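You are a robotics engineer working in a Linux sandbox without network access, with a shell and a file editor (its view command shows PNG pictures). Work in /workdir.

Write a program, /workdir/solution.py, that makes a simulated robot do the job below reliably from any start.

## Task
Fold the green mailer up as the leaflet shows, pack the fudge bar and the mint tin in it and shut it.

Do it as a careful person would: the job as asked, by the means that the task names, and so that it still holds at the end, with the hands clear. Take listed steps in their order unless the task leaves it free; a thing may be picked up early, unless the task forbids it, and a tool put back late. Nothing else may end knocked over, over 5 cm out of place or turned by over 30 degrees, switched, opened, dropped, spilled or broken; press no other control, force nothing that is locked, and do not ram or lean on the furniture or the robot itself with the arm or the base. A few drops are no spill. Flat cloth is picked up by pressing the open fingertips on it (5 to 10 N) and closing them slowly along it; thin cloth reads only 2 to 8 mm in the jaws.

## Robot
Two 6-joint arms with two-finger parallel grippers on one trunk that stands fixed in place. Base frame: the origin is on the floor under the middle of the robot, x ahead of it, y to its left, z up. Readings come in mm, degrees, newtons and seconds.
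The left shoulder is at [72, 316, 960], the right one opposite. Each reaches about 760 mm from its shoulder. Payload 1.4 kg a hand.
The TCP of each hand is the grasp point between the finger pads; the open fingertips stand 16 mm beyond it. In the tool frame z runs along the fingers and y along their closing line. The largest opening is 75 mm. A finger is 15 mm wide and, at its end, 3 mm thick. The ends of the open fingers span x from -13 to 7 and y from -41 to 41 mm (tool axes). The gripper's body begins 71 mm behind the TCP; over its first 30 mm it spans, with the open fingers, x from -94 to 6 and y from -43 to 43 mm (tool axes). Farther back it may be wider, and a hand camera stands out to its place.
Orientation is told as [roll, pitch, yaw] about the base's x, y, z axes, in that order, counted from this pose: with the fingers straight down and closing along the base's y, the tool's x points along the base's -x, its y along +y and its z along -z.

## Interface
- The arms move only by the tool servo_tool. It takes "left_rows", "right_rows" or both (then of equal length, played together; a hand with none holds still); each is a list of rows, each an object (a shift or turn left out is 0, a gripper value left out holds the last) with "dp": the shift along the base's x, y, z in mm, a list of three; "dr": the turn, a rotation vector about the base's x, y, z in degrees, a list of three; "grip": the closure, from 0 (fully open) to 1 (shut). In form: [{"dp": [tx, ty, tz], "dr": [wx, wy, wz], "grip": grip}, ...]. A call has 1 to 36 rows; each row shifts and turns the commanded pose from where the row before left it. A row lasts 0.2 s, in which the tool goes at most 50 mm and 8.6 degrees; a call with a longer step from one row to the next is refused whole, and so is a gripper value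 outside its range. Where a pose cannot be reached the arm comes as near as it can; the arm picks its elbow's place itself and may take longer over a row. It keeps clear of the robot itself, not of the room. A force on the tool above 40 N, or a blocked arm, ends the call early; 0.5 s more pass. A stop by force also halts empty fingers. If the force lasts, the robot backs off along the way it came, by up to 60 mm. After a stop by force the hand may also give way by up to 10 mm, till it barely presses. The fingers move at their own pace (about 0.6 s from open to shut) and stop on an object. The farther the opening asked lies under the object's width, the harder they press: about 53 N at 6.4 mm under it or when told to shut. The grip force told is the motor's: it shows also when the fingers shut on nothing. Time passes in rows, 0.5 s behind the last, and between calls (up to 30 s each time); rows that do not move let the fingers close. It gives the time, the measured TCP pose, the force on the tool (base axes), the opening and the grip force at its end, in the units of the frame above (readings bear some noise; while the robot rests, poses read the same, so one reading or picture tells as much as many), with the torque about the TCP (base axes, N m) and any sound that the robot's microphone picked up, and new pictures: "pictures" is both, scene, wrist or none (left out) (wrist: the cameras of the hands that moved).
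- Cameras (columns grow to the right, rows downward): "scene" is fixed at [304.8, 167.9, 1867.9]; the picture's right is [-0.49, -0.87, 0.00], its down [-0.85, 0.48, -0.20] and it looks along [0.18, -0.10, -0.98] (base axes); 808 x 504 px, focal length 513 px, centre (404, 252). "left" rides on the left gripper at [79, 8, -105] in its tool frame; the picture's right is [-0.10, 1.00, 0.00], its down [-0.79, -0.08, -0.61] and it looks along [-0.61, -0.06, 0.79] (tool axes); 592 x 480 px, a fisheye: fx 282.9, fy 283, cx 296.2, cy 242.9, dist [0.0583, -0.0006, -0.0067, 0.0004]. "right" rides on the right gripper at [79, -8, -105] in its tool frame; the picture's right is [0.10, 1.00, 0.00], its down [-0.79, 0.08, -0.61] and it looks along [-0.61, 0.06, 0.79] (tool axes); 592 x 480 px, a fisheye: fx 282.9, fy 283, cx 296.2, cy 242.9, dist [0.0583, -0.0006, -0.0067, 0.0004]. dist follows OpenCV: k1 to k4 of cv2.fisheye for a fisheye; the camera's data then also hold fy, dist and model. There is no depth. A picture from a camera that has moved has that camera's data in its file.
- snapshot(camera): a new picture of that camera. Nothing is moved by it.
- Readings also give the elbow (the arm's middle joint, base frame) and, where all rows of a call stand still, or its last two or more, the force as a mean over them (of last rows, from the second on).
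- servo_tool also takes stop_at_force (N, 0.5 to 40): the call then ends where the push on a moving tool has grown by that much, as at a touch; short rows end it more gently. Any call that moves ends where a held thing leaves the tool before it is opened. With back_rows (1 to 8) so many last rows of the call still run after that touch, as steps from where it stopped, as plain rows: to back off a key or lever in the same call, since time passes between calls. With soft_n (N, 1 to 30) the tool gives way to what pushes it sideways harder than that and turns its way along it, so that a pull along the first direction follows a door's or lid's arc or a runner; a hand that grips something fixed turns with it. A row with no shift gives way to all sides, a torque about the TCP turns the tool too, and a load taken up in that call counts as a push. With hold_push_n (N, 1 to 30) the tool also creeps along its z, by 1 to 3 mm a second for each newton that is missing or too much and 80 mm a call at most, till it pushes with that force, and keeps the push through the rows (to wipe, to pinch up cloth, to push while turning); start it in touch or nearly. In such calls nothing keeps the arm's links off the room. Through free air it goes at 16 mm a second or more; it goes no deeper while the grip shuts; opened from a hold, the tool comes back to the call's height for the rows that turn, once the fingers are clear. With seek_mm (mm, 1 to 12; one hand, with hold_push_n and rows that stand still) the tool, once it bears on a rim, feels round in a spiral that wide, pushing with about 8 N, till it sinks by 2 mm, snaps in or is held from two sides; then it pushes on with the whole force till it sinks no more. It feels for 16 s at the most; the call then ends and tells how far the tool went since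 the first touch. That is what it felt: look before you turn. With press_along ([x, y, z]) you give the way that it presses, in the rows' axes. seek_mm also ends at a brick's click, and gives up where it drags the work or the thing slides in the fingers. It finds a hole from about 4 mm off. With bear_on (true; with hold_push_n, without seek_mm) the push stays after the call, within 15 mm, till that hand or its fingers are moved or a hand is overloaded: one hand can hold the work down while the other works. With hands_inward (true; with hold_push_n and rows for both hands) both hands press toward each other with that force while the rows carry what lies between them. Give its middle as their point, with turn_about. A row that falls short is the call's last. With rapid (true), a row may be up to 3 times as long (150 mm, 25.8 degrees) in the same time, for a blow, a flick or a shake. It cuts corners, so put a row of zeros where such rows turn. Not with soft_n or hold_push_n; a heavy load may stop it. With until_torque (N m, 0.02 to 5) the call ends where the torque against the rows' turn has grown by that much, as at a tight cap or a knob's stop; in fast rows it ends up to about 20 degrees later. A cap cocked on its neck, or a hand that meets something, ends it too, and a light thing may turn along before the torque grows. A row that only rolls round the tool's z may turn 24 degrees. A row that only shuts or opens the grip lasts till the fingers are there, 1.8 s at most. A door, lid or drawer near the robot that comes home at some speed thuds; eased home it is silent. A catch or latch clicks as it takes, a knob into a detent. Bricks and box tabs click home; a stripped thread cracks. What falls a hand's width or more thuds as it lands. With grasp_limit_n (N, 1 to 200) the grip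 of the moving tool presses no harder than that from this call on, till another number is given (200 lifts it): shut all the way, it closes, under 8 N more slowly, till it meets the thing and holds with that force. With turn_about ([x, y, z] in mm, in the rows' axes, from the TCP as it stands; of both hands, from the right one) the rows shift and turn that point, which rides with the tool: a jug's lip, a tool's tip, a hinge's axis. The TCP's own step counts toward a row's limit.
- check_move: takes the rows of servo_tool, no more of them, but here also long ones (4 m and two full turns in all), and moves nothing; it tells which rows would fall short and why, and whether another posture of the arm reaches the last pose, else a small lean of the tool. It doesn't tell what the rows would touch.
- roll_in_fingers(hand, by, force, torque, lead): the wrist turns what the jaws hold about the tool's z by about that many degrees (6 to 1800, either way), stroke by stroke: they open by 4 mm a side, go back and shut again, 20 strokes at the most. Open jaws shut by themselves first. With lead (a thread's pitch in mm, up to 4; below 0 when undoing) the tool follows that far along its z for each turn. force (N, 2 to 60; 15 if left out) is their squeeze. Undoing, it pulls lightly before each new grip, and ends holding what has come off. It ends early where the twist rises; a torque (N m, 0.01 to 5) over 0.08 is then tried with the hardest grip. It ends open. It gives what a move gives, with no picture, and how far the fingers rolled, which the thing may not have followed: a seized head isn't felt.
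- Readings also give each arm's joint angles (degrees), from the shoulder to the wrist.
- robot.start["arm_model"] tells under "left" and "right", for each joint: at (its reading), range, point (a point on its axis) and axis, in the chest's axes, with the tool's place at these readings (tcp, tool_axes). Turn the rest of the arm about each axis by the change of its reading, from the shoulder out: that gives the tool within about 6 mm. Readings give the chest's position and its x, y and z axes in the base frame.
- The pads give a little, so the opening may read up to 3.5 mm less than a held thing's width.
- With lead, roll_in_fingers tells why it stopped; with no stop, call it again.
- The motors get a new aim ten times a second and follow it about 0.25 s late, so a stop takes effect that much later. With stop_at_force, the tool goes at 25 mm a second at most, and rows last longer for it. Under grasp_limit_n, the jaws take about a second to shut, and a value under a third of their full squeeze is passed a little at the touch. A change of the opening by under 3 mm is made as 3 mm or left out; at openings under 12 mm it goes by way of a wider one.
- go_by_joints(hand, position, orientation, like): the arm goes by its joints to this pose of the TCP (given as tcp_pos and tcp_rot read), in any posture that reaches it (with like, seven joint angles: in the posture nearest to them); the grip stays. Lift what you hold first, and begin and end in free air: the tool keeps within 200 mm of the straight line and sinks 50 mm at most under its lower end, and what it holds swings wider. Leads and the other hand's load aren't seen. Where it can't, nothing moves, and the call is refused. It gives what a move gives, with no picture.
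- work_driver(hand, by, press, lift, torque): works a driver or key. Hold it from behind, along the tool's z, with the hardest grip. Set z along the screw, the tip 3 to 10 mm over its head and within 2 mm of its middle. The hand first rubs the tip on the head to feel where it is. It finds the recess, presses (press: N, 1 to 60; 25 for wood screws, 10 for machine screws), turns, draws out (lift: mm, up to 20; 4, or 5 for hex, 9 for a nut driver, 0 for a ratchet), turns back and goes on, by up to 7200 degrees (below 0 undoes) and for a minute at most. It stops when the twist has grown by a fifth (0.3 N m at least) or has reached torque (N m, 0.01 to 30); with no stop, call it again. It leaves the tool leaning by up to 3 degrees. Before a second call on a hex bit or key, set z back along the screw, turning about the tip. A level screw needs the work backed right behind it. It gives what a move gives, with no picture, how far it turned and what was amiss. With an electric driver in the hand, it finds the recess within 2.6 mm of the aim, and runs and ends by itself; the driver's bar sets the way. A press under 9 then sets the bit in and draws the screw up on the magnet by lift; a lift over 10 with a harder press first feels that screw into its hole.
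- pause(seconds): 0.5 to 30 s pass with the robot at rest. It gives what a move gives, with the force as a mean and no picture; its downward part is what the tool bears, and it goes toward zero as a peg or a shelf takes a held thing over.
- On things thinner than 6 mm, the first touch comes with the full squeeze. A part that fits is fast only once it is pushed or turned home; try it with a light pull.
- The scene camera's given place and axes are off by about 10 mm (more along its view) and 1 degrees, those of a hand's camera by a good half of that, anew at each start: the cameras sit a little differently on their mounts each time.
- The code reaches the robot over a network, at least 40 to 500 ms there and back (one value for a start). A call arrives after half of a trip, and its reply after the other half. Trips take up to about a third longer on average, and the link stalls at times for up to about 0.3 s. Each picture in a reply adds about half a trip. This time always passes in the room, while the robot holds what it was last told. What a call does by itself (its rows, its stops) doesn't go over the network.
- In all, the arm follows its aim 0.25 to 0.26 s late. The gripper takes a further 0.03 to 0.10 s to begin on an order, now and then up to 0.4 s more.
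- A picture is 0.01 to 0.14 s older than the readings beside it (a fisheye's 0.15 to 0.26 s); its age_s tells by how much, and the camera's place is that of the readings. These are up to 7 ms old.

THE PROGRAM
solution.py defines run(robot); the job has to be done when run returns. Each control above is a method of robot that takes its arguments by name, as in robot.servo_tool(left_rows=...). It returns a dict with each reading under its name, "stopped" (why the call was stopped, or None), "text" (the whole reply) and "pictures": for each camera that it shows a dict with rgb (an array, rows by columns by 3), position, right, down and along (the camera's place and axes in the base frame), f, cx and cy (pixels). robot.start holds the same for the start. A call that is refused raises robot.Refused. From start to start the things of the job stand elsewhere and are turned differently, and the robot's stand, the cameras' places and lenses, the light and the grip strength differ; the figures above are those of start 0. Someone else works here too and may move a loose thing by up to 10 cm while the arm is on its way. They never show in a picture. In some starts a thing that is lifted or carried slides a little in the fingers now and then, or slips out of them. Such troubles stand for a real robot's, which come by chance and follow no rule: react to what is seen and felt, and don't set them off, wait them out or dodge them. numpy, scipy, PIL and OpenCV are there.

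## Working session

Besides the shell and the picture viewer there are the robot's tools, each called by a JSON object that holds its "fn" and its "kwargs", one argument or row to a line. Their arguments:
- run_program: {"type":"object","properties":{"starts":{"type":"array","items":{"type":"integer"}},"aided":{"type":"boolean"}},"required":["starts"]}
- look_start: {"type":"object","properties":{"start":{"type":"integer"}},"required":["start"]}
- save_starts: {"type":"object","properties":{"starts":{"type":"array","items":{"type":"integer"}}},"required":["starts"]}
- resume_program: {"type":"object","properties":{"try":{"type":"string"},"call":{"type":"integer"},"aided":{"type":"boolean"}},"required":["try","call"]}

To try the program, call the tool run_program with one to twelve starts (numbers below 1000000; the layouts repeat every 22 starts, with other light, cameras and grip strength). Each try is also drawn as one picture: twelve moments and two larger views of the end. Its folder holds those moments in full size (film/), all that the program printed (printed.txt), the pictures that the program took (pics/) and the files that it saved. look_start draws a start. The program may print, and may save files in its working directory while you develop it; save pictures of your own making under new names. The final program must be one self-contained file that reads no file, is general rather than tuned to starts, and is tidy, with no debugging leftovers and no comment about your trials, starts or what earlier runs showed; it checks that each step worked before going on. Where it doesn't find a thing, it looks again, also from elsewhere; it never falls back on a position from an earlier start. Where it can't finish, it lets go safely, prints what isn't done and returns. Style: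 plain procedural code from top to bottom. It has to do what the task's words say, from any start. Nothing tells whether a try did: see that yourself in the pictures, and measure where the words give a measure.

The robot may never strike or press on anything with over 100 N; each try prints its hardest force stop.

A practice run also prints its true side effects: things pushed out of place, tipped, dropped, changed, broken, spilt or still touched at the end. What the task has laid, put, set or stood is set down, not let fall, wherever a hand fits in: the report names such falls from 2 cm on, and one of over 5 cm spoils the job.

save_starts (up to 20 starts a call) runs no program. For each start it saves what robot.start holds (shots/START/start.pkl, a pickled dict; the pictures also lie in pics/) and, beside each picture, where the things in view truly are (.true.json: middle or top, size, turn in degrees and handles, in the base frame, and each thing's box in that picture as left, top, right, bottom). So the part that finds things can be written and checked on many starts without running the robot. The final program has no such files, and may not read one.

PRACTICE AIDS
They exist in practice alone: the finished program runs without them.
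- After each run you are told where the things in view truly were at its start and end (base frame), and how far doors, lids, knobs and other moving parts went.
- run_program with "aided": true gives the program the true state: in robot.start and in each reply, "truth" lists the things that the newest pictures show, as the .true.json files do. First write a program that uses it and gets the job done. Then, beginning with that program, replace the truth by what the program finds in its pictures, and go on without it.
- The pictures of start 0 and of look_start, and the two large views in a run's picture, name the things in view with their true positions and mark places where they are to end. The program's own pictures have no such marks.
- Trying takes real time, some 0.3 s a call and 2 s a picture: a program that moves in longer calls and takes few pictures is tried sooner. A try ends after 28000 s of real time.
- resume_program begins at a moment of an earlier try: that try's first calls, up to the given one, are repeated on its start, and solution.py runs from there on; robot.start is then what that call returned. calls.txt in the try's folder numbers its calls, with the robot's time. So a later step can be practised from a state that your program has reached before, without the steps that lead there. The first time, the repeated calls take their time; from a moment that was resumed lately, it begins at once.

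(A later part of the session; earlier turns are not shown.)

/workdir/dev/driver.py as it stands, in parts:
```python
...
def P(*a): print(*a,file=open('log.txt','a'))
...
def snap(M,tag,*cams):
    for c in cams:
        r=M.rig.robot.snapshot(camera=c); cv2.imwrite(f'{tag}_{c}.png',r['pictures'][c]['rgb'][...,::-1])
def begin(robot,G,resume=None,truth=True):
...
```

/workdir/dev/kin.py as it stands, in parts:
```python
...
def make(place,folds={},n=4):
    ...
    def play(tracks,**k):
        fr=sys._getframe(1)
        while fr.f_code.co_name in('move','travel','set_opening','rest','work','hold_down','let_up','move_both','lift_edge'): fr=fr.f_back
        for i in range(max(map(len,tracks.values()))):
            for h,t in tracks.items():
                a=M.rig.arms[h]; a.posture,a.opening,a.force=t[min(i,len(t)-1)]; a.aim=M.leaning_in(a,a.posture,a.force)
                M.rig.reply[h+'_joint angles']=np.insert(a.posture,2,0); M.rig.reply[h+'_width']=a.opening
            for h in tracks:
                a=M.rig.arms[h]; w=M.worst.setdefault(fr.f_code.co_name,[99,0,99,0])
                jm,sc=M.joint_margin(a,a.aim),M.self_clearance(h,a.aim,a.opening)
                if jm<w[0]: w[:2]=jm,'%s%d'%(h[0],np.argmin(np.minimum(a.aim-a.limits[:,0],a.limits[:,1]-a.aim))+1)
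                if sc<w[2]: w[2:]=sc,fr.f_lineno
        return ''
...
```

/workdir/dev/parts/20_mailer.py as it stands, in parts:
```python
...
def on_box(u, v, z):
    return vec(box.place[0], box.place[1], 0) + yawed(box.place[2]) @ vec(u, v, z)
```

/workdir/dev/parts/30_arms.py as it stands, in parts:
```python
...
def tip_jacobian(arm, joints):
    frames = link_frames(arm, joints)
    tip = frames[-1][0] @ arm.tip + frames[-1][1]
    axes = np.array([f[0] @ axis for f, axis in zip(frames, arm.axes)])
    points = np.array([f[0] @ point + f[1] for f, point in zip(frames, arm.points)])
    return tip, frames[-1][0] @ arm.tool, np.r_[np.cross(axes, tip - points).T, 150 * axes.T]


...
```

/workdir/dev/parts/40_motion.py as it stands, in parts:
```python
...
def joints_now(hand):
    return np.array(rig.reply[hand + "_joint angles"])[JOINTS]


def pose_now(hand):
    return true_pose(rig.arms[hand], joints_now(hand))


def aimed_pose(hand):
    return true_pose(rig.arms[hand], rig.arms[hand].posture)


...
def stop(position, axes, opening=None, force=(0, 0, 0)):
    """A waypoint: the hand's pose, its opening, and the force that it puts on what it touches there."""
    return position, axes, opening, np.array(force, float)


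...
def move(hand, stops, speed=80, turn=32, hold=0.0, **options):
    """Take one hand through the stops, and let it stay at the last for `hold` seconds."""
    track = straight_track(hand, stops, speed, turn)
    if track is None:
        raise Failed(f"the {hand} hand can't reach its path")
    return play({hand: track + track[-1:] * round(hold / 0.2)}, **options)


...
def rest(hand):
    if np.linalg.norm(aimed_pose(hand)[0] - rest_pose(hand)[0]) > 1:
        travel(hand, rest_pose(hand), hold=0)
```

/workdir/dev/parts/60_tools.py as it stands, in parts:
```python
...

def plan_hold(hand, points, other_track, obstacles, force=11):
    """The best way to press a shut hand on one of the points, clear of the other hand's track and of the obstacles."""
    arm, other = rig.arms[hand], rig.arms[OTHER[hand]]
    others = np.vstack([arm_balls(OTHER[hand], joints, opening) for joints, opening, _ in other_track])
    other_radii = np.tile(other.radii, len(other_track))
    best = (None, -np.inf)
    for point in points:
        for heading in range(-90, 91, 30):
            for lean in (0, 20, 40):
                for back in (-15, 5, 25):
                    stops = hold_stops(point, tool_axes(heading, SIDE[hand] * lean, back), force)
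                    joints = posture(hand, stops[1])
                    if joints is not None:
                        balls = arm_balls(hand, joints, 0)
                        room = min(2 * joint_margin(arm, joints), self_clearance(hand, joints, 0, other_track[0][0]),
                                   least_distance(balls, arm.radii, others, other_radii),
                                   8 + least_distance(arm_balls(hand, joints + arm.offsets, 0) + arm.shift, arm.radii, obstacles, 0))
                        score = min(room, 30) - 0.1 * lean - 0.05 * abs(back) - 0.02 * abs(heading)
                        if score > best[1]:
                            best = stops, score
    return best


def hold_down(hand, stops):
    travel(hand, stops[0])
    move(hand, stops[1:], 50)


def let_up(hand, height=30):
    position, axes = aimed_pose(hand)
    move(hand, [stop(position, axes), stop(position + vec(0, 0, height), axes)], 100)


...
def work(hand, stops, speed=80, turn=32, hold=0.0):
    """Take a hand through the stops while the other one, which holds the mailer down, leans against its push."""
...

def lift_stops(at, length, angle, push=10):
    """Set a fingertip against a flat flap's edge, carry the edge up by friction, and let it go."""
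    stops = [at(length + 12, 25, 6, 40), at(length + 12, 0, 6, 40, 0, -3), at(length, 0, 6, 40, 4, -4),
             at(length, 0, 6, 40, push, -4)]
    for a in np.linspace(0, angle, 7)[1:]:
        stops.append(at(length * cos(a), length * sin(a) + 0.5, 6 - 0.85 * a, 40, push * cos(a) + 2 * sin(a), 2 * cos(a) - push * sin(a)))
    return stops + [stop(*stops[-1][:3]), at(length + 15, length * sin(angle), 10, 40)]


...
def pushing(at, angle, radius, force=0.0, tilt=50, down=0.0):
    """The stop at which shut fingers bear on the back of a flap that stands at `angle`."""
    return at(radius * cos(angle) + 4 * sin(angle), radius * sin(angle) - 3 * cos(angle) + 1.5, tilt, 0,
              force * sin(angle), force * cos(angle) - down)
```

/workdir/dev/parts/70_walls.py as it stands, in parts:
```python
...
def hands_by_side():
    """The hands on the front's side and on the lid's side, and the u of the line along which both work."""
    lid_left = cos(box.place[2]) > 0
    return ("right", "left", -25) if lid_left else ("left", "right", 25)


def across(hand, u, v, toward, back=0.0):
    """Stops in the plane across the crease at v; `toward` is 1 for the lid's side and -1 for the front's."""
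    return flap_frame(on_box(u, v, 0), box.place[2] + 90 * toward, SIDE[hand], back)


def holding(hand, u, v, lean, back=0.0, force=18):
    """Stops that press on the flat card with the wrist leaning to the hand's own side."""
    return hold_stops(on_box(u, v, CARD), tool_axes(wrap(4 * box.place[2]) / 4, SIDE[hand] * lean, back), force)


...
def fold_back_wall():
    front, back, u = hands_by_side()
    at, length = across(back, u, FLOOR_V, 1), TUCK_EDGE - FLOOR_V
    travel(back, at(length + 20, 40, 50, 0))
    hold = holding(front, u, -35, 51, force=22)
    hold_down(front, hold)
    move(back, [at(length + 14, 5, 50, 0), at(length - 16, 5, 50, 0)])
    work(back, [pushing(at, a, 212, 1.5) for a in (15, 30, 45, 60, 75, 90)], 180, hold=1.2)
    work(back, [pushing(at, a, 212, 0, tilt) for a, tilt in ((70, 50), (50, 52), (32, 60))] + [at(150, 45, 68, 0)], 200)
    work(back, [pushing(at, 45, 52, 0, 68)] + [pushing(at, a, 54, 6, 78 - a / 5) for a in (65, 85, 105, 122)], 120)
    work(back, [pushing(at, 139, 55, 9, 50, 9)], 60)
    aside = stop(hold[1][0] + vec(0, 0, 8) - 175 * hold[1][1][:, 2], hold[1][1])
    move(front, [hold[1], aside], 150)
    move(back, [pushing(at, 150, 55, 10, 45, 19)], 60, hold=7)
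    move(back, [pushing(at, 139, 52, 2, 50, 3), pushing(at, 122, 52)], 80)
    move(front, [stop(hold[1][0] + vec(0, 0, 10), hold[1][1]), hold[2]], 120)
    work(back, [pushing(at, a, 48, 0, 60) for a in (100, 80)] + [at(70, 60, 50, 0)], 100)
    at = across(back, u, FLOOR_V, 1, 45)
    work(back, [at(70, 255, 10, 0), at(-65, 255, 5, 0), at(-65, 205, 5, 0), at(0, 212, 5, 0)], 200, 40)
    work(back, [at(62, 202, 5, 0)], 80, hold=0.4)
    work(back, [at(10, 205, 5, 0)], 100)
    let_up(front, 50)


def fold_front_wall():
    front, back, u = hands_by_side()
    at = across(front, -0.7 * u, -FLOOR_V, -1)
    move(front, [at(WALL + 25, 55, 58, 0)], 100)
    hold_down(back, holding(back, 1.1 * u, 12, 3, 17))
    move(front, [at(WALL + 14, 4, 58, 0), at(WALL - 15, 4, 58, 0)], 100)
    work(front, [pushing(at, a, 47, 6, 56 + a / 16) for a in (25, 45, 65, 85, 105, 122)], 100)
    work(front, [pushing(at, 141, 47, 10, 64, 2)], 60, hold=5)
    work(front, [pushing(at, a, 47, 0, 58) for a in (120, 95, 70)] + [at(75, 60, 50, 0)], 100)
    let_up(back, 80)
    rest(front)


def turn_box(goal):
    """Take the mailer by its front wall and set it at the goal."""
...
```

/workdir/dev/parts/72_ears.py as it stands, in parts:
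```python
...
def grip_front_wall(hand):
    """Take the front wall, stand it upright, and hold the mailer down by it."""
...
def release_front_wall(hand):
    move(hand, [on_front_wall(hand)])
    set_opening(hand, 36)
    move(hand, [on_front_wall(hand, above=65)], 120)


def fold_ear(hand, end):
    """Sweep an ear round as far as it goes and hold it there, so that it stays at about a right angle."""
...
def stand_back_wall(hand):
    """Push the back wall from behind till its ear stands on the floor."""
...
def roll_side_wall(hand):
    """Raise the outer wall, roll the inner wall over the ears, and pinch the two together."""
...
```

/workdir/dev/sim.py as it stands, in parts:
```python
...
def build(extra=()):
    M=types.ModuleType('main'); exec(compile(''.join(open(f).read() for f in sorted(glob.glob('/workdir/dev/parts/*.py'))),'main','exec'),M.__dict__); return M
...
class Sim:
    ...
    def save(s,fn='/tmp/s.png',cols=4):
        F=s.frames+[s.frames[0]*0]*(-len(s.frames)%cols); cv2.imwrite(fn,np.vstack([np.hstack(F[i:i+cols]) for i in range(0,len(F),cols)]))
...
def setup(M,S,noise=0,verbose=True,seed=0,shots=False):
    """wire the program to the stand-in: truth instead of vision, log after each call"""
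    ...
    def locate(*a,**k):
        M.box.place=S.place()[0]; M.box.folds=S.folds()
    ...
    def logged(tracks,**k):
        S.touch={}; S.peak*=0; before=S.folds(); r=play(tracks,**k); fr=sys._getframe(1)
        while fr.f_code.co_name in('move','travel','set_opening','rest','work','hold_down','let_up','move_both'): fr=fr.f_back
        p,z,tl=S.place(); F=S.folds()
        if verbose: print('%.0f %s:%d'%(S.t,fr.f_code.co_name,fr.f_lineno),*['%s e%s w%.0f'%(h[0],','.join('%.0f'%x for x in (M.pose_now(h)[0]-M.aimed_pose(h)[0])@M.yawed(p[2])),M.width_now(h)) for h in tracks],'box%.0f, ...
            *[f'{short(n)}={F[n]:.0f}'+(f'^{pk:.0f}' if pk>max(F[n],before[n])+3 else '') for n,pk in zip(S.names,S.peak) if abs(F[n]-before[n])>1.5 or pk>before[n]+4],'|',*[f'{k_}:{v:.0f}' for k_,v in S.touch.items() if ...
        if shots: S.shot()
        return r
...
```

{"fn": "resume_program", "kwargs": {
  "try": "029_start4",
  "call": 73,
  "aided": true
}}

```text
start 4: the program ran to its end; ended at 255 s after 29 calls; force stops 1, the hardest at 40 N; side effects: favour is still touched; favour front is still touched; picture: runs/038_start4/film.png
truly, at the start (base frame, mm): green mailer middle [424.0, 114.0, 741.0], turned 94.0 degrees; fudge bar middle [496.0, 361.0, 749.0], turned 72.0 degrees; green mailer inside top [420.0, 114.0, 743.0], turned 94.0 degrees; mint tin middle [425.0, -365.0, 749.0], turned 31.0 degrees; chocolate mousse middle [300.0, -650.0, 769.0], turned -90.0 degrees; green mailer right inner wall middle [409.0, 308.0, 741.0], turned to 0.0 degrees (shut 90.0, open 0.0); green mailer right wall top middle [412.0, 274.0, 741.0], turned to 0.0 degrees (shut 90.0, open 0.0); green mailer right back ear middle [329.0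, 223.0, 741.0], turned to 0.0 degrees (shut 90.0, open 0.0); green mailer right lid wing middle [241.0, 207.0, 741.0], turned to 0.0 degrees (shut 90.0, open 0.0); pistachio mousse middle [300.0, -725.0, 769.0], turned -90.0 degrees; green mailer right outer wall middle [414.0, 239.0, 741.0], turned to 0.0 degrees (shut 90.0, open 0.0); green mailer right front ear middle [502.0, 235.0, 741.0], turned to -0.0 degrees (shut 90.0, open 0.0); raspberry mousse middle [300.0, -800.0, 769.0], turned -90.0 degrees; red napkin middle [491.0, -750.0, 762.0], its own corners [[414.0, -772.0, 745.0], [484.0, -844.0, 741.0], [566.0, -836.0, 772.0], [409.0, -635.0, 744.0]], 18% lying open; green mailer lid middle [250.0, 102.0, 741.0], turned to -0.0 degrees (shut 90.0, open 0.0)
truly, at the end (base frame, mm): green mailer middle [404.0, 63.0, 742.0], turned 164.0 degrees; fudge bar middle [496.0, 361.0, 749.0], turned 72.0 degrees; green mailer inside top [403.0, 60.0, 743.0], turned 164.0 degrees; mint tin middle [425.0, -365.0, 749.0], turned 31.0 degrees; green mailer front wall middle [426.0, 138.0, 765.0], turned to 46.0 degrees (shut 90.0, open 0.0); green mailer back wall middle [385.0, -3.0, 771.0], turned to 67.5 degrees (shut 90.0, open 0.0); green mailer right outer wall middle [284.0, 98.0, 742.0], turned to 0.1 degrees (shut 90.0, open 0.0); green mailer right back ear middle [274.0, 25.0, 767.0], turned to -11.9 degrees (shut 90.0, open 0.0); green mailer left front ear middle [536.0, 106.0, 764.0], turned to -0.0 degrees (shut 90.0, open 0.0); green mailer right front ear middle [315.0, 169.0, 764.0], turned to 0.0 degrees (shut 90.0, open 0.0); green mailer right wall top middle [250.0, 108.0, 742.0], turned to -0.0 degrees (shut 90.0, open 0.0); green mailer lid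 middle [375.0, -36.0, 850.0], turned to -0.3 degrees (shut 90.0, open 0.0); green mailer left outer wall middle [524.0, 29.0, 742.0], turned to 0.0 degrees (shut 90.0, open 0.0); green mailer right lid wing middle [274.0, -6.0, 850.0], turned to 0.1 degrees (shut 90.0, open 0.0); green mailer right inner wall middle [217.0, 117.0, 742.0], turned to 0.0 degrees (shut 90.0, open 0.0); green mailer left back ear middle [494.0, -39.0, 767.0], turned to -11.9 degrees (shut 90.0, open 0.0)
truly, parts that move: green mailer right inner wall turns from 90 (shut) to 0 (open) degrees: 0 at the start, 0 to 0 on the way, 0 at the end; green mailer right wall top turns from 90 (shut) to 0 (open) degrees: 0 at the start, 0 to 0 on the way, -0 at the end; green mailer right back ear turns from 90 (shut) to 0 (open) degrees: 0 at the start, -27.8 to 0 on the way, -11.9 at the end; green mailer right lid wing turns from 90 (shut) to 0 (open) degrees: 0 at the start, 0 to 0.1 on the way, 0.1 at the end; green mailer right outer wall turns from 90 (shut) to 0 (open) degrees: 0 at the start, 0 to 0.7 on the way, 0.1 at the end; green mailer right front ear turns from 90 (shut) to 0 (open) degrees: -0 at the start, -0 to -0 on the way, 0 at the end; green mailer lid turns from 90 (shut) to 0 (open) degrees: -0 at the start, -0.3 to 10.6 on the way, -0.3 at the end; green mailer front wall turns from 90 (shut) to 0 (open) degrees: 13.7 at the start, 13.7 to 74.1 on the way, 46 at the end
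```

```bash
cd /workdir; cut -c1-170 $(ls -d runs/* | tail -1)/log.txt | tail -n +10
```

```text
83 fold_back_wall:1013 r @31,34,44 e6,3,-5 F5,6,2 w0 l @27,-35,4 e2,-0,-2 F-2,-3,17 w0 box401,59,174 B=118 
84 fold_back_wall:1014 r @31,23,29 e6,5,-11 F2,6,11 w0 l @26,-35,4 e1,-0,-1 F-2,-3,16 w0 rbe=-10 B=140 lbe=-10 
85 fold_back_wall:1016 l @26,-168,123 e1,3,-1 F2,2,-0 w0 rbe=-12 lbe=-12 
87 fold_back_wall:1017 r @31,16,15 e6,5,-17 F1,4,20 w0 box404,75,173 rbe=-28 B=148 lbe=-28 
88 fold_back_wall:1018 r @26,32,46 e1,-0,-1 F-2,-3,-2 w0 box405,82,172 rbe=-12 B=95 lbe=-12 
89 fold_back_wall:1019 l @28,-41,4 e3,-6,-2 F-1,-2,20 w0 
90 fold_back_wall:1020 r @28,126,60 e3,-1,0 F3,0,1 w0 l @28,-41,3 e3,-6,-2 F-0,-3,20 w0 B=87 
91 fold_back_wall:1022 r @26,55,213 e1,-1,1 F-1,-5,2 w0 l @28,-41,3 e3,-6,-2 F1,-5,19 w0 B=81 
92 fold_back_wall:1023 r @27,118,202 e2,-1,-0 F0,-2,1 w0 l @28,-41,3 e3,-6,-2 F1,-3,19 w0 B=66 
93 fold_back_wall:1024 r @26,68,207 e1,2,2 F1,6,-2 w0 l @28,-41,3 e3,-6,-2 F-0,-2,19 w0 
94 fold_back_wall:1025 l @25,-35,53 e-0,0,-2 F2,1,0 w0 
== back call 94 t=238
95 fold_front_wall:1031 l @-17,-144,57 e1,1,2 F8,5,2 w0 
96 fold_front_wall:1032 r @29,13,31 e2,1,1 F1,1,0 w0 
97 fold_front_wall:1032 r @33,14,3 e5,2,-2 F2,3,17 w0 
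98 fold_front_wall:1033 l @-18,-108,5 e-1,-4,1 F-6,-4,-4 w0 
99 fold_front_wall:1034 l @-20,-49,22 e-2,-14,-21 F-2,-7,-2 w0 r @34,18,2 e7,6,-3 F2,6,15 w0 box406,71,166 F=74 
100 fold_front_wall:1035 l @-19,-42,5 e0,0,0 F2,0,-0 w0 r @33,21,5 e0,0,0 F-0,-0,0 w0 box404,63,164/z1,t1 F=46 stopped in row 4 (left hand): the force on the tool passed 
ocate(); save(M,'back'); fold_front_wall(); M.locate(); turn_box(vec(410,0,-90)); M.locate(); save(M,'B')
                                                              ~~~~~~~~~~~~~~~^^
  File "main", line 1035, in fold_front_wall
  File "main", line 859, in work
  File "/workdir/dev/driver.py", line 38, in logged
    try: r=play(tracks,**k)
           ~~~~^^^^^^^^^^^^
  File "main", line 338, in play
main.Failed: a move was cut short: stopped in row 4 (left hand): the force on the tool passed its limit at 40 N (the readings are from after the stop); the commanded pose
```

```bash
cd /workdir; tail -5 runs/038_start4/calls.txt | cut -c1-600; ls runs/038_start4 runs/038_start4/film
```

```text
98 248.9 s servo_tool
99 251.3 s servo_tool
100 253.2 s servo_tool
101 253.6 s snapshot
102 254.5 s snapshot
runs/038_start4:
back.pkl
calls.txt
end_right.png
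end_scene.png
film
film.png
log.txt
pics
printed.txt
program.py
solution.py

runs/038_start4/film:
00_172s.png
01_183s.png
02_183s.png
03_194s.png
04_206s.png
05_217s.png
06_217s.png
07_232s.png
08_247s.png
09_254s.png
10_254s.png
11_255s.png
```

View /workdir/runs/038_start4/film.png

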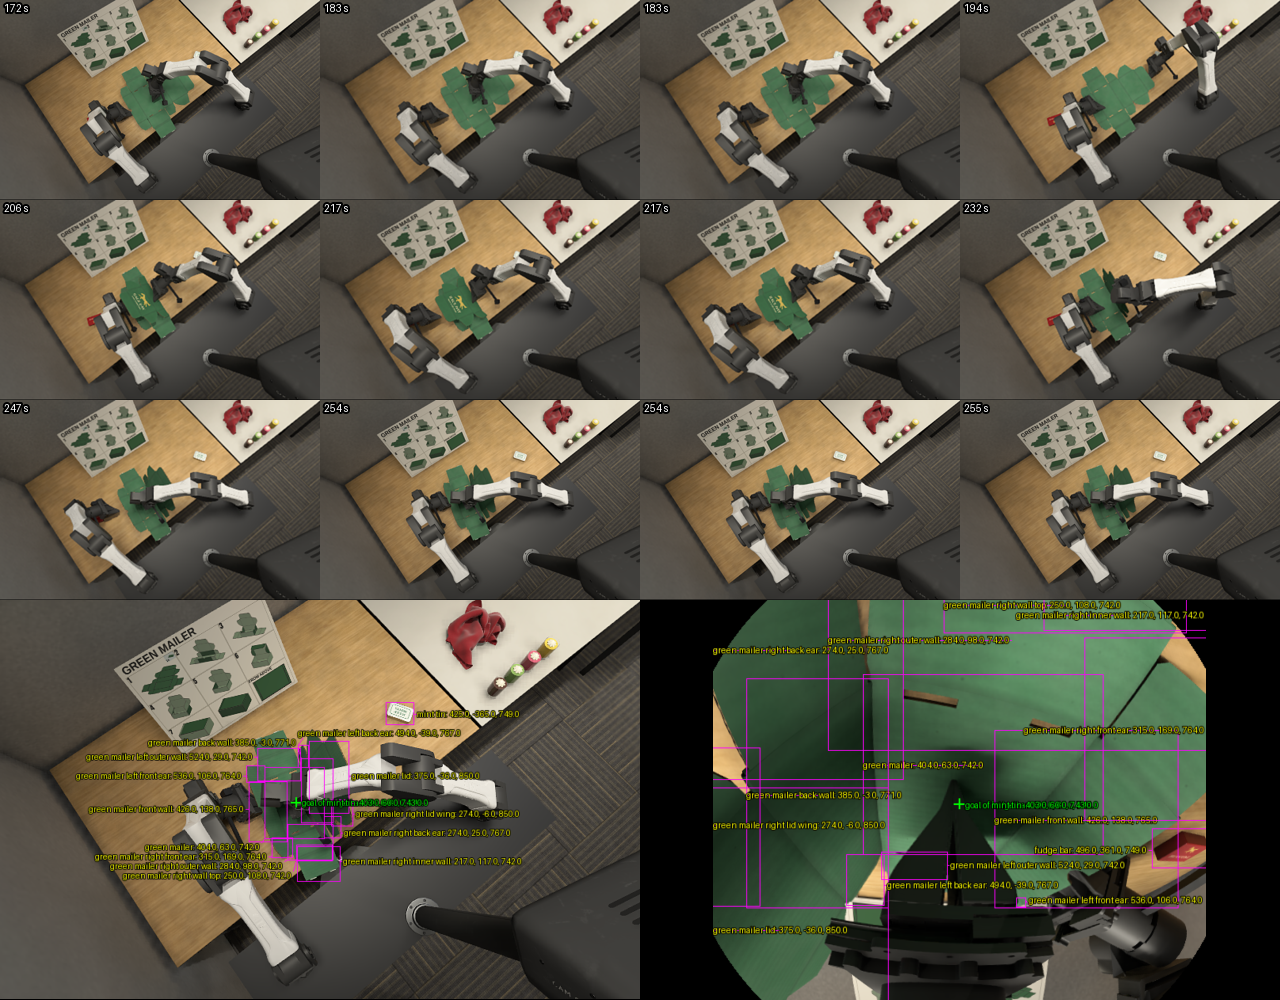

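```bash
cd /workdir; cat > solution.py <<'E'
import sys; sys.path.insert(0,'/workdir/dev')
from driver import *
def run(robot):
    M=begin(robot,globals(),'038_start4/back')
    front,back,u=hands_by_side()
    try:
        at = across(front, -0.7 * u, -FLOOR_V, -1)
        move(front, [at(WALL + 25, 55, 58, 0)], 100)
        hold_down(back, holding(back, 1.1 * u, 12, 3, 17))
        move(front, [at(WALL + 14, 4, 58, 0), at(WALL - 15, 4, 58, 0)], 100)
        for a in (25,45,65,85,105,122):
            t=work(front, [pushing(at, a, 47, 6, 56 + a / 16)], 100); P(t.split('\n')[0][:300])
    except Exception: P(traceback.format_exc()[-600:])
    P(t[:1200])
E
```

```text
(no output)
```

{"fn": "resume_program", "kwargs": {
  "try": "038_start4",
  "call": 94,
  "aided": true
}}

```text
start 4: the program ran to its end; ended at 257 s after 10 calls; force stops 0; side effects: favour is still touched; favour front is still touched; picture: runs/039_start4/film.png
truly, at the start (base frame, mm): green mailer middle [424.0, 114.0, 741.0], turned 94.0 degrees; fudge bar middle [496.0, 361.0, 749.0], turned 72.0 degrees; green mailer inside top [420.0, 114.0, 743.0], turned 94.0 degrees; mint tin middle [425.0, -365.0, 749.0], turned 31.0 degrees; chocolate mousse middle [300.0, -650.0, 769.0], turned -90.0 degrees; green mailer right inner wall middle [409.0, 308.0, 741.0], turned to 0.0 degrees (shut 90.0, open 0.0); green mailer right wall top middle [412.0, 274.0, 741.0], turned to 0.0 degrees (shut 90.0, open 0.0); green mailer right back ear middle [329.0, 223.0, 741.0], turned to 0.0 degrees (shut 90.0, open 0.0); green mailer right lid wing middle [241.0, 207.0, 741.0], turned to 0.0 degrees (shut 90.0, open 0.0); pistachio mousse middle [300.0, -725.0,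 769.0], turned -90.0 degrees; green mailer right outer wall middle [414.0, 239.0, 741.0], turned to 0.0 degrees (shut 90.0, open 0.0); green mailer right front ear middle [502.0, 235.0, 741.0], turned to -0.0 degrees (shut 90.0, open 0.0); raspberry mousse middle [300.0, -800.0, 769.0], turned -90.0 degrees; red napkin middle [491.0, -750.0, 762.0], its own corners [[414.0, -772.0, 745.0], [484.0, -844.0, 741.0], [566.0, -836.0, 772.0], [409.0, -635.0, 744.0]], 18% lying open; green mailer lid middle [250.0, 102.0, 741.0], turned to -0.0 degrees (shut 90.0, open 0.0)
truly, at the end (base frame, mm): green mailer middle [405.0, 81.0, 741.0], turned 171.0 degrees; fudge bar middle [496.0, 361.0, 749.0], turned 72.0 degrees; green mailer inside top [405.0, 77.0, 743.0], turned 171.0 degrees; mint tin middle [425.0, -365.0, 749.0], turned 31.0 degrees; green mailer front wall middle [412.0, 123.0, 770.0], turned to 116.0 degrees (shut 90.0, open 0.0); green mailer back wall middle [394.0, 12.0, 770.0], turned to 66.3 degrees (shut 90.0, open 0.0); green mailer right outer wall middle [282.0, 101.0, 742.0], turned to 0.0 degrees (shut 90.0, open 0.0); green mailer right front ear middle [299.0, 142.0, 769.0], turned to 0.0 degrees (shut 90.0, open 0.0); green mailer right back ear middle [280.0, 27.0, 767.0], turned to -11.9 degrees (shut 90.0, open 0.0); green mailer left front ear middle [526.0, 105.0, 769.0], turned to -0.0 degrees (shut 90.0, open 0.0); green mailer right wall top middle [247.0, 106.0, 742.0], turned to -0.0 degrees (shut 90.0, open 0.0); green mailer left outer wall middle [529.0, 61.0, 742.0], turned to 0.0 degrees (shut 90.0, open 0.0); green mailer lid middle [388.0, -22.0, 849.0], turned to -0.3 degrees (shut 90.0, open 0.0); green mailer right lid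 wing middle [285.0, -5.0, 850.0], turned to 0.1 degrees (shut 90.0, open 0.0); green mailer left wall top middle [563.0, 55.0, 742.0], turned to 0.0 degrees (shut 90.0, open 0.0); green mailer right inner wall middle [214.0, 112.0, 741.0], turned to 0.0 degrees (shut 90.0, open 0.0)
truly, parts that move: green mailer right inner wall turns from 90 (shut) to 0 (open) degrees: 0 at the start, 0 to 0 on the way, 0 at the end; green mailer right wall top turns from 90 (shut) to 0 (open) degrees: 0 at the start, 0 to 0 on the way, -0 at the end; green mailer right back ear turns from 90 (shut) to 0 (open) degrees: 0 at the start, -27.8 to 0 on the way, -11.9 at the end; green mailer right lid wing turns from 90 (shut) to 0 (open) degrees: 0 at the start, 0 to 0.1 on the way, 0.1 at the end; green mailer right outer wall turns from 90 (shut) to 0 (open) degrees: 0 at the start, 0 to 0.7 on the way, 0 at the end; green mailer right front ear turns from 90 (shut) to 0 (open) degrees: -0 at the start, -0 to -0 on the way, 0 at the end; green mailer lid turns from 90 (shut) to 0 (open) degrees: -0 at the start, -0.3 to 10.6 on the way, -0.3 at the end; green mailer front wall turns from 90 (shut) to 0 (open) degrees: 13.7 at the start, 13.7 to 116 on the way, 116 at the end
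```

```bash
cd /workdir; cut -c1-250 $(ls -d runs/* | tail -1)/log.txt | head -32
```

```text
95 run:8 l @-17,-144,57 e0,1,2 F7,5,3 w0 
96 run:9 r @30,12,31 e3,-0,1 F4,6,0 w0 
97 run:9 r @34,15,2 e6,3,-3 F0,0,18 w0 
98 run:10 l @-19,-109,5 e-2,-4,1 F-4,-5,0 w0 
99 run:12 l @-18,-93,25 e-0,8,6 F5,2,-2 w0 r @34,14,2 e7,2,-2 F2,6,17 w0 F=36 
t: 250.5
100 run:12 l @-18,-88,31 e-0,5,-2 F-2,-4,-3 w0 r @35,14,2 e7,2,-3 F3,7,17 w0 F=43 
t: 252.0
101 run:12 l @-19,-81,36 e-2,-1,-6 F-7,-9,-6 w0 r @35,14,2 e7,2,-3 F1,3,17 w0 box405,81,171 F=52 
t: 253.2
102 run:12 l @-19,-69,38 e-1,-4,-10 F-0,-5,-1 w0 r @35,14,2 e7,2,-2 F-1,-0,17 w0 F=67 
t: 254.4
103 run:12 l @-17,-53,36 e1,-5,-12 F-3,-6,-0 w0 r @35,14,2 e7,2,-2 F-0,0,18 w0 F=93 
t: 255.7
104 run:12 l @-17,-40,34 e1,-5,-9 F-1,-5,3 w0 r @35,14,2 e7,2,-3 F-1,0,17 w0 F=116 
t: 257.0
t: 257.0
left_tcp_pos: [429.2, 131.6, 780.6]
left_tcp_rot: [-60.6, 2.9, -7.6]
left_wrist_force: [1.3, 5.3, 2.6]
left_moment: [0.07, -0.02, -0.04]
left_width: 0.0
left_finger_force: 43.5
left_joint angles: [4.1, 60.8, 0.0, 81.2, 47.1, 29.8, -7.1]
left_elbow: [309.9, 281.8, 1089.0]
right_tcp_pos: [369.3, 71.3, 760.8]
right_tcp_rot: [0.2, -17.1, -9.6]
right_wrist_force: [0.7, -0.1, 16.7]
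right_moment: [0.0, 0.05, -0.02]
right_width: 0.0
right_finger_force: 44.1
right_joint angles: [50.9, 55.6, 0.0, 72.4, 43.2, 104.7, 59.3]
```

```bash
cd /workdir
python3 - <<'E'
p='dev/parts/60_tools.py'; s=open(p).read()
a=s.index('def plan_hold'); b=s.index('def hold_down'); s=s[:a]+s[b:]
s=s.replace('''def lift_stops(''','''def spring_force(hand):
    """The force that the soft joints put on the fingertips, by how far they stand from their command."""
    arm, joints = rig.arms[hand], joints_now(hand)
    jacobian = tip_jacobian(arm, joints)[2]
    return np.linalg.solve(jacobian.T / 1000, STIFFNESS * np.radians(arm.aim - joints))[:3]


def swing(hand, stops, speed=80):
    """Push a flap round through the stops, with the force at each set by what the one before took."""
    gain = 1.0
    for position, axes, opening, force in stops:
        work(hand, [stop(position, axes, opening, gain * force)], speed)
        gain = np.clip(0.5 * gain + 0.5 * spring_force(hand) @ force / (force @ force), 0.6, 2)


def bear_down(hand, force, hold=0.0):
    """Press with this force where the fingertips now stand."""
    return move(hand, [stop(pose_now(hand)[0], aimed_pose(hand)[1], None, force)], 100, hold=hold)


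def lift_stops(''')
open(p,'w').write(s)
p='dev/parts/70_walls.py'; s=open(p).read()
old=s[s.index('    work(back, [pushing(at, 45, 52, 0, 68)]'):s.index('    at = across(back, u, FLOOR_V, 1, 45)')]
new='''    work(back, [pushing(at, 45, 52, 0, 68)], 120)
    swing(back, [pushing(at, a, 53, 7, 78 - a / 5) for a in (60, 78, 96, 112, 126, 139)])
    forward = on_box(0, -1, 0) - on_box(0, 0, 0)
    bear_down(back, 4 * forward - vec(0, 0, 13))
    aside = stop(hold[1][0] + vec(0, 0, 8) - 175 * hold[1][1][:, 2], hold[1][1])
    move(front, [hold[1], aside], 150)
    for wait in (0.4, 0.4, 7):
        bear_down(back, 5 * forward - vec(0, 0, 21), wait)
    move(back, [pushing(at, 139, 50, 2, 50, 3), pushing(at, 122, 50)], 80)
    move(front, [stop(hold[1][0] + vec(0, 0, 10), hold[1][1]), hold[2]], 120)
    work(back, [pushing(at, a, 48, 0, 60) for a in (100, 80)] + [at(70, 60, 50, 0)], 100)
'''
s=s.replace(old,new).replace("at(-65, 205, 5, 0), at(0, 212, 5, 0)], 200, 40)\n    work(back, [at(62, 202, 5, 0)], 80, hold=0.4)\n    work(back, [at(10, 205, 5, 0)], 100)","at(-65, 208, 5, 0)], 200, 40)\n    work(back, [at(30, 208, 5, 0)], 100, hold=0.4)\n    work(back, [at(-10, 208, 5, 0)], 100)")
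s=s.replace('''    work(front, [pushing(at, a, 47, 6, 56 + a / 16) for a in (25, 45, 65, 85, 105, 122)], 100)
    work(front, [pushing(at, 141, 47, 10, 64, 2)], 60, hold=5)''','''    swing(front, [pushing(at, a, 49, 7, 56 + a / 16) for a in (25, 45, 63, 81, 98, 113, 127)])
    work(front, [pushing(at, 141, 49, 10, 64, 2)], 60, hold=5)''')
open(p,'w').write(s)
E
cat > solution.py <<'E'
import sys; sys.path.insert(0,'/workdir/dev')
from driver import *
def run(robot):
    M=begin(robot,globals(),'029_start4/under')
    try:
        h,o='left','right'
        at=across(h,25,-FLOOR_V,-1)
        work(h,[pushing(at,a,47,6) for a in(25,50)],100,hold=.6); work(h,[at(80,25,50,0),at(80,70,50,0)],100); let_up(o,50)
        M.locate(); fold_back_wall(); M.locate(); save(M,'back'); fold_front_wall(); M.locate(); turn_box(vec(410,0,-90)); M.locate(); save(M,'B')
        grip_front_wall('right'); fold_ear('left','back'); fold_ear('left','front'); rest('left'); release_front_wall('right'); rest('right'); M.locate(); save(M,'lears')
        grip_front_wall('left'); fold_ear('right','front'); fold_ear('right','back'); stand_back_wall('right'); save(M,'ears')
        roll_side_wall('right'); save(M,'side')
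    except Exception: P(traceback.format_exc()[-600:])
    snap(M,'end','scene','right')
E
sed -i "s/'hold_down','let_up','move_both')/'hold_down','let_up','move_both','swing','bear_down')/" dev/driver.py dev/sim.py; sed -i "s/'move_both','lift_edge')/'move_both','lift_edge','swing','bear_down')/" dev/kin.py
cat > /tmp/t.py <<'E'
import sys; sys.path.insert(0,'/workdir/dev')
from sim import *
M=build(); S=Sim(M,4,[400,50,175],{'front':22,'back':7},{'fudge bar':[300,660,0],'mint tin':[300,-660,0]}); setup(M,S)
for h in M.HANDS: M.rest(h)
M.fold_back_wall(); M.locate(); M.fold_front_wall()
E
python3 /tmp/t.py | cut -c1-150 | tail -n +8
```

```text
19 fold_back_wall:1009 r e1,1,-2 w-2 l e1,-1,-1 w-2 box400,49,175 B=36 L=9 T=-0 | lf+1_0>floor:20 lplate>F:5 rf+1_0>T:2  
21 fold_back_wall:1010 r e-0,1,0 w-2 l e1,-1,-1 w-2 box400,49,175 B=45 L=11 | lf+1_0>floor:11 lplate>F:1 rf+1_0>B:2 rplate>L:1  
22 fold_back_wall:1011 r e0,-3,5 w-2 l e1,-1,-0 w-2 box400,49,175/z2,t2 F=22 B=62 L=9 | lf+1_0>floor:22 lplate>F:2 rf+1_0>B:4 rplate>L:0  
23 fold_back_wall:1011 r e0,1,-0 w-2 l e1,-1,-1 w-2 box400,49,175 B=75 | lf+1_0>floor:12 rf+1_0>B:6 lplate>F:3  
24 fold_back_wall:1011 r e1,2,-2 w-2 l e0,-1,-1 w-2 box400,49,175 B=93 | lf+1_0>floor:17 lplate>F:7 rf+1_0>B:7  
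24 fold_back_wall:1011 r e1,2,-1 w-2 l e0,-1,-1 w-2 box400,49,175 B=110 | lf+1_0>floor:11 lplate>F:4 rf+1_0>B:8  
25 fold_back_wall:1011 r e1,2,-1 w-2 l e0,-1,-1 w-2 box400,49,175 B=123 | lf+1_0>floor:16 lplate>F:4 rf+1_0>B:8  
26 fold_back_wall:1011 r e1,2,-1 w-2 l e0,-1,-1 w-2 box400,49,175 B=137 | lf+1_0>floor:17 lplate>F:4 rf+1_0>B:7 rf-1_0>B:8  
27 fold_back_wall:1013 r e0,-1,-2 w-2 box400,49,175 B=139 L=7 | lf+1_0>floor:17 lplate>F:4 rf-1_0>B:9 lplate>T:0  
30 fold_back_wall:1015 l e0,-0,-0 w-2 box400,50,175 F=22 B=141 L=10^13 | lf+1_0>floor:10 lplate>F:4 rf-1_0>B:10 lplate>T:2  
31 fold_back_wall:1017 r e0,-0,-2 w-2 box400,50,175 B=143 lbe=-4 rbe=-4 | rf-1_0>B:18  
32 fold_back_wall:1017 r e0,0,-1 w-2 box400,50,175 | rf-1_0>B:20  
40 fold_back_wall:1017 r e0,2,-2 w-2 box400,50,175 | rf-1_0>B:20  
42 fold_back_wall:1018 r e1,-1,-1 w-2 box404,89,174 B=86 lbe=-0 rbe=-0 | rf-1_0>B:10 rf+1_0>B:5  
45 fold_back_wall:1019 l e2,-4,-1 w-2 box404,89,174 F=19 | lf+1_0>floor:23 lplate>F:1  
47 fold_back_wall:1020 r e2,-0,-1 w-2 l e1,-4,-1 w-2 box404,89,174 | lf+1_0>floor:18 lplate>F:1  
50 fold_back_wall:1022 r e1,-0,-1 w-2 l e1,-3,-1 w-2 box405,89,174 | lf+1_0>floor:18 lplate>F:1  
52 fold_back_wall:1023 r e0,-2,0 w-2 l e1,-3,-1 w-2 box405,89,174 B=67 L=6 | lf+1_0>floor:11 lplate>F:1 rf-1_2>T:0 rf-1_1>T:0  
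53 fold_back_wall:1024 r e0,1,1 w-2 l e1,-3,-1 w-2 box405,89,174 B=73 L=8 | lf+1_0>floor:11 lplate>F:1 rf-1_1>T:1  
56 fold_back_wall:1025 l e-0,-2,-1 w-2 box405,89,174/z1,t1 F=22 | lf+1_0>floor:11 lplate>F:1  
58 fold_front_wall:1031 l e0,-1,1 w-2 box405,89,174/z1,t1 |  
60 fold_front_wall:1032 r e-1,-28,35 w-2 box436,53,170/z31,t32 B=51^79 L=115 T=9^13 | rplate>T:14 rf+1_0>F:6 rf+1_0>floor:3 rf-1_4>T:9  
63 fold_front_wall:1032 r e4,-1,-3 w-2 box432,-50,174 B=84 L=92^126 T=2 | rf+1_0>floor:1 rplate>T:21 rf-1_4>T:23 rf+1_0>F:3 rf-1_0>table:16  
64 fold_front_wall:1033 l e1,1,-1 w-2 box432,-50,174 | rf-1_0>table:16 rplate>T:1 rf-1_4>T:0 lf+1_0>table:26  
65 fold_front_wall:1034 l e-9,12,24 w-2 r e4,-1,-3 w-2 box432,-50,174 | rf-1_0>table:16 rplate>T:1 rf-1_4>T:1  
66 fold_front_wall:1034 l e-4,9,11 w-2 r e4,-1,-3 w-2 box432,-50,174 | rf-1_0>table:16 rplate>T:1 rf-1_4>T:0  
67 fold_front_wall:1034 l e-1,11,9 w-2 r e4,-1,-3 w-2 box432,-50,174 | rf-1_0>table:16 rplate>T:1 rf-1_4>T:0  
68 fold_front_wall:1034 l e2,11,4 w-2 r e4,-1,-3 w-2 box432,-50,174 | rf-1_0>table:16 rplate>T:1 rf-1_4>T:0  
69 fold_front_wall:1034 l e4,9,-0 w-2 r e4,-1,-3 w-2 box432,-50,174 | rf-1_0>table:16 rplate>T:1 rf-1_4>T:0  
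70 fold_front_wall:1034 l e4,7,-3 w-2 r e4,-1,-3 w-2 box432,-50,174 | rf-1_0>table:16 rplate>T:1 rf-1_4>T:0  
70 fold_front_wall:1034 l e4,5,-5 w-2 r e4,-1,-3 w-2 box432,-50,174 | rf-1_0>table:16 rplate>T:1 rf-1_4>T:0  
77 fold_front_wall:1035 l e15,3,-27 w-2 r e4,-1,-3 w-2 box432,-50,174 | rf-1_0>table:16 rplate>T:1 rf-1_4>T:1 lplate>table:2  
79 fold_front_wall:1036 l e1,0,-1 w-2 r e4,-1,-3 w-2 box432,-50,174 | lplate>table:1 rf-1_0>table:16 rplate>T:1 rf-1_4>T:0  
81 fold_front_wall:1037 r e2,-1,1 w-2 box432,-50,173/z1,t1 B=59 L=64 T=0 | rf-1_0>table:15 rplate>T:1 rf-1_4>T:1  
83 fold_front_wall:1038 l e-0,-1,1 w-2 box432,-50,173 B=61 |  
```

```bash
cd /workdir; python3 - <<'E'
p='dev/parts/70_walls.py'; s=open(p).read()
s=s.replace("move(back, [pushing(at, 139, 50, 2, 50, 3), pushing(at, 122, 50)], 80)","move(back, [pushing(at, 140, 48, 0, 48, 6), pushing(at, 130, 48, 0, 50, 2)], 60)")
s=s.replace("for a in (100, 80)] + [at(70, 60, 50, 0)]","for a in (115, 98, 80)] + [at(70, 60, 50, 0)]")
s=s.replace("work(back, [at(-10, 208, 5, 0)], 100)","work(back, [at(-55, 190, 5, 0)], 100)")
s=s.replace("    hold_down(back, holding(back, 1.1 * u, 12, 3, 17))\n","    hold = holding(back, 1.1 * u, 12, 3, 17)\n    move(back, hold[:1], 120)\n    move(back, hold[1:], 50)\n")
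open(p,'w').write(s)
E
python3 /tmp/t.py | cut -c1-150 | tail -n +20
```

```text
40 fold_back_wall:1017 r e0,2,-2 w-2 box400,50,175 | rf-1_0>B:20  
42 fold_back_wall:1018 r e1,2,-5 w-2 box405,87,173 B=86 lbe=-0 rbe=-0 | rf-1_0>B:15 rf+1_0>B:9  
45 fold_back_wall:1019 l e2,-4,-1 w-2 box405,87,173 F=18 | lf+1_0>floor:11 lplate>F:1  
47 fold_back_wall:1020 r e2,-0,-1 w-2 l e1,-4,-1 w-2 box405,86,173 | lf+1_0>floor:11 lplate>F:1  
51 fold_back_wall:1022 r e1,-0,-1 w-2 l e1,-4,-1 w-2 box405,86,173 | lf+1_0>floor:11 lplate>F:1  
53 fold_back_wall:1023 r e0,-2,0 w-2 l e1,-3,-1 w-2 box405,86,173 B=67 L=6 | lf+1_0>floor:11 lplate>F:1 rf-1_1>T:1  
54 fold_back_wall:1024 r e1,1,-1 w-2 l e1,-3,-1 w-2 box405,86,173 B=79 L=9 | lf+1_0>floor:11 lplate>F:1 rf-1_1>T:1 rf-1_2>T:1  
56 fold_back_wall:1025 l e-0,-2,-1 w-2 box405,86,173 F=22 | lf+1_0>floor:11 lplate>F:1  
59 fold_front_wall:1031 l e0,-1,1 w-2 box405,86,173 |  
61 fold_front_wall:1033 r e4,-29,38 w-2 box434,67,174/z35,t37 B=43 L=120 T=10 | rplate>T:15 rf+1_0>F:2 rf+1_0>floor:4  
63 fold_front_wall:1034 r e4,-1,-3 w-2 box452,-47,178 B=82 L=92^125 T=2 | rf+1_0>floor:4 rplate>T:10 rf-1_4>T:8 rf+1_0>F:2 rf-1_0>table:189 rf+1_0>tab
65 fold_front_wall:1035 l e1,1,-1 w-2 box452,-47,178 | rf-1_0>table:16 rplate>T:1 rf-1_4>T:0 lf+1_0>table:26  
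66 fold_front_wall:1036 l e-8,13,24 w-2 r e4,-1,-3 w-2 box452,-47,178 | rf-1_0>table:16 rplate>T:1 rf-1_4>T:1  
67 fold_front_wall:1036 l e-3,10,12 w-2 r e4,-1,-3 w-2 box453,-47,178 | rf-1_0>table:16 rplate>T:1 rf-1_4>T:0  
68 fold_front_wall:1036 l e-0,11,9 w-2 r e4,-1,-3 w-2 box453,-47,178 | rf-1_0>table:16 rplate>T:1 rf-1_4>T:0  
69 fold_front_wall:1036 l e2,11,4 w-2 r e4,-1,-3 w-2 box453,-47,178 | rf-1_0>table:16 rplate>T:1 rf-1_4>T:0  
69 fold_front_wall:1036 l e4,9,-0 w-2 r e4,-1,-3 w-2 box453,-47,178 | rf-1_0>table:16 rplate>T:1 rf-1_4>T:0  
70 fold_front_wall:1036 l e5,7,-3 w-2 r e4,-1,-3 w-2 box453,-47,178 | rf-1_0>table:16 rplate>T:1 rf-1_4>T:0  
71 fold_front_wall:1036 l e5,4,-5 w-2 r e4,-1,-3 w-2 box453,-47,178 | rf-1_0>table:16 rplate>T:1 rf-1_4>T:0  
77 fold_front_wall:1037 l e15,2,-27 w-2 r e4,-1,-3 w-2 box453,-47,178 | rf-1_0>table:16 rplate>T:1 rf-1_4>T:0 lplate>table:2  
80 fold_front_wall:1038 l e1,0,-1 w-2 r e4,-1,-3 w-2 box453,-47,178 | lplate>table:1 rf-1_0>table:16 rplate>T:1 rf-1_4>T:0  
82 fold_front_wall:1039 r e2,-1,1 w-2 box453,-48,177 B=61 L=65 T=-0 | rf-1_0>table:15 rplate>T:1 rf-1_4>T:1  
84 fold_front_wall:1040 l e-1,-1,1 w-2 box453,-48,177 B=59 |  
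```

{"fn": "resume_program", "kwargs": {
  "try": "029_start4",
  "call": 73,
  "aided": true
}}

```text
start 4: the program ran to its end; ended at 317 s after 55 calls; force stops 0; side effects: favour front is still touched; picture: runs/040_start4/film.png
truly, at the start (base frame, mm): green mailer middle [424.0, 114.0, 741.0], turned 94.0 degrees; fudge bar middle [496.0, 361.0, 749.0], turned 72.0 degrees; green mailer inside top [420.0, 114.0, 743.0], turned 94.0 degrees; mint tin middle [425.0, -365.0, 749.0], turned 31.0 degrees; chocolate mousse middle [300.0, -650.0, 769.0], turned -90.0 degrees; green mailer right inner wall middle [409.0, 308.0, 741.0], turned to 0.0 degrees (shut 90.0, open 0.0); green mailer right wall top middle [412.0, 274.0, 741.0], turned to 0.0 degrees (shut 90.0, open 0.0); green mailer right back ear middle [329.0, 223.0, 741.0], turned to 0.0 degrees (shut 90.0, open 0.0); green mailer right lid wing middle [241.0, 207.0, 741.0], turned to 0.0 degrees (shut 90.0, open 0.0); pistachio mousse middle [300.0, -725.0, 769.0], turned -90.0 degrees; green mailer right outer wall middle [414.0, 239.0, 741.0], turned to 0.0 degrees (shut 90.0, open 0.0); green mailer right front ear middle [502.0, 235.0, 741.0], turned to -0.0 degrees (shut 90.0, open 0.0); raspberry mousse middle [300.0, -800.0, 769.0], turned -90.0 degrees; red napkin middle [491.0, -750.0, 762.0], its own corners [[414.0, -772.0, 745.0], [484.0, -844.0, 741.0], [566.0, -836.0, 772.0], [409.0, -635.0, 744.0]], 18% lying open; green mailer lid middle [250.0, 102.0, 741.0], turned to -0.0 degrees (shut 90.0, open 0.0)
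truly, at the end (base frame, mm): green mailer middle [411.0, -1.0, 742.0], turned -92.0 degrees; fudge bar middle [496.0, 361.0, 749.0], turned 72.0 degrees; green mailer inside top [415.0, -1.0, 743.0], turned -92.0 degrees; mint tin middle [425.0, -365.0, 749.0], turned 31.0 degrees; green mailer front wall middle [354.0, 1.0, 773.0], turned to 89.5 degrees (shut 90.0, open 0.0); green mailer right front ear middle [351.0, -114.0, 772.0], turned to -1.1 degrees (shut 90.0, open 0.0); green mailer back wall middle [475.0, -2.0, 772.0], turned to 76.6 degrees (shut 90.0, open 0.0); green mailer right outer wall middle [408.0, -126.0, 742.0], turned to 0.1 degrees (shut 90.0, open 0.0); green mailer left front ear middle [357.0, 116.0, 772.0], turned to -1.1 degrees (shut 90.0, open 0.0); green mailer left outer wall middle [414.0, 124.0, 742.0], turned to 0.5 degrees (shut 90.0, open 0.0); green mailer lid middle [495.0, -3.0, 856.0], turned to -0.4 degrees (shut 90.0, open 0.0); green mailer right wall top middle [407.0, -160.0, 742.0], turned to -0.0 degrees (shut 90.0, open 0.0); green mailer right back ear middle [480.0, -116.0, 769.0], turned to -20.1 degrees (shut 90.0, open 0.0); green mailer left back ear middle [486.0, 111.0, 769.0], turned to -20.1 degrees (shut 90.0, open 0.0); green mailer right lid wing middle [492.0, -108.0, 857.0], turned to 0.1 degrees (shut 90.0, open 0.0); green mailer left wall top middle [415.0, 159.0, 742.0], turned to 0.1 degrees (shut 90.0, open 0.0)
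truly, parts that move: green mailer right inner wall turns from 90 (shut) to 0 (open) degrees: 0 at the start, 0 to 0 on the way, 0 at the end; green mailer right wall top turns from 90 (shut) to 0 (open) degrees: 0 at the start, 0 to 0 on the way, -0 at the end; green mailer right back ear turns from 90 (shut) to 0 (open) degrees: 0 at the start, -41.3 to 0 on the way, -20.1 at the end; green mailer right lid wing turns from 90 (shut) to 0 (open) degrees: 0 at the start, 0 to 0.1 on the way, 0.1 at the end; green mailer right outer wall turns from 90 (shut) to 0 (open) degrees: 0 at the start, 0 to 0.7 on the way, 0.1 at the end; green mailer right front ear turns from 90 (shut) to 0 (open) degrees: -0 at the start, -4.9 to -0 on the way, -1.1 at the end; green mailer lid turns from 90 (shut) to 0 (open) degrees: -0 at the start, -0.4 to 10.6 on the way, -0.4 at the end; green mailer front wall turns from 90 (shut) to 0 (open) degrees: 13.7 at the start, 13.7 to 137.3 on the way, 89.5 at the end
```

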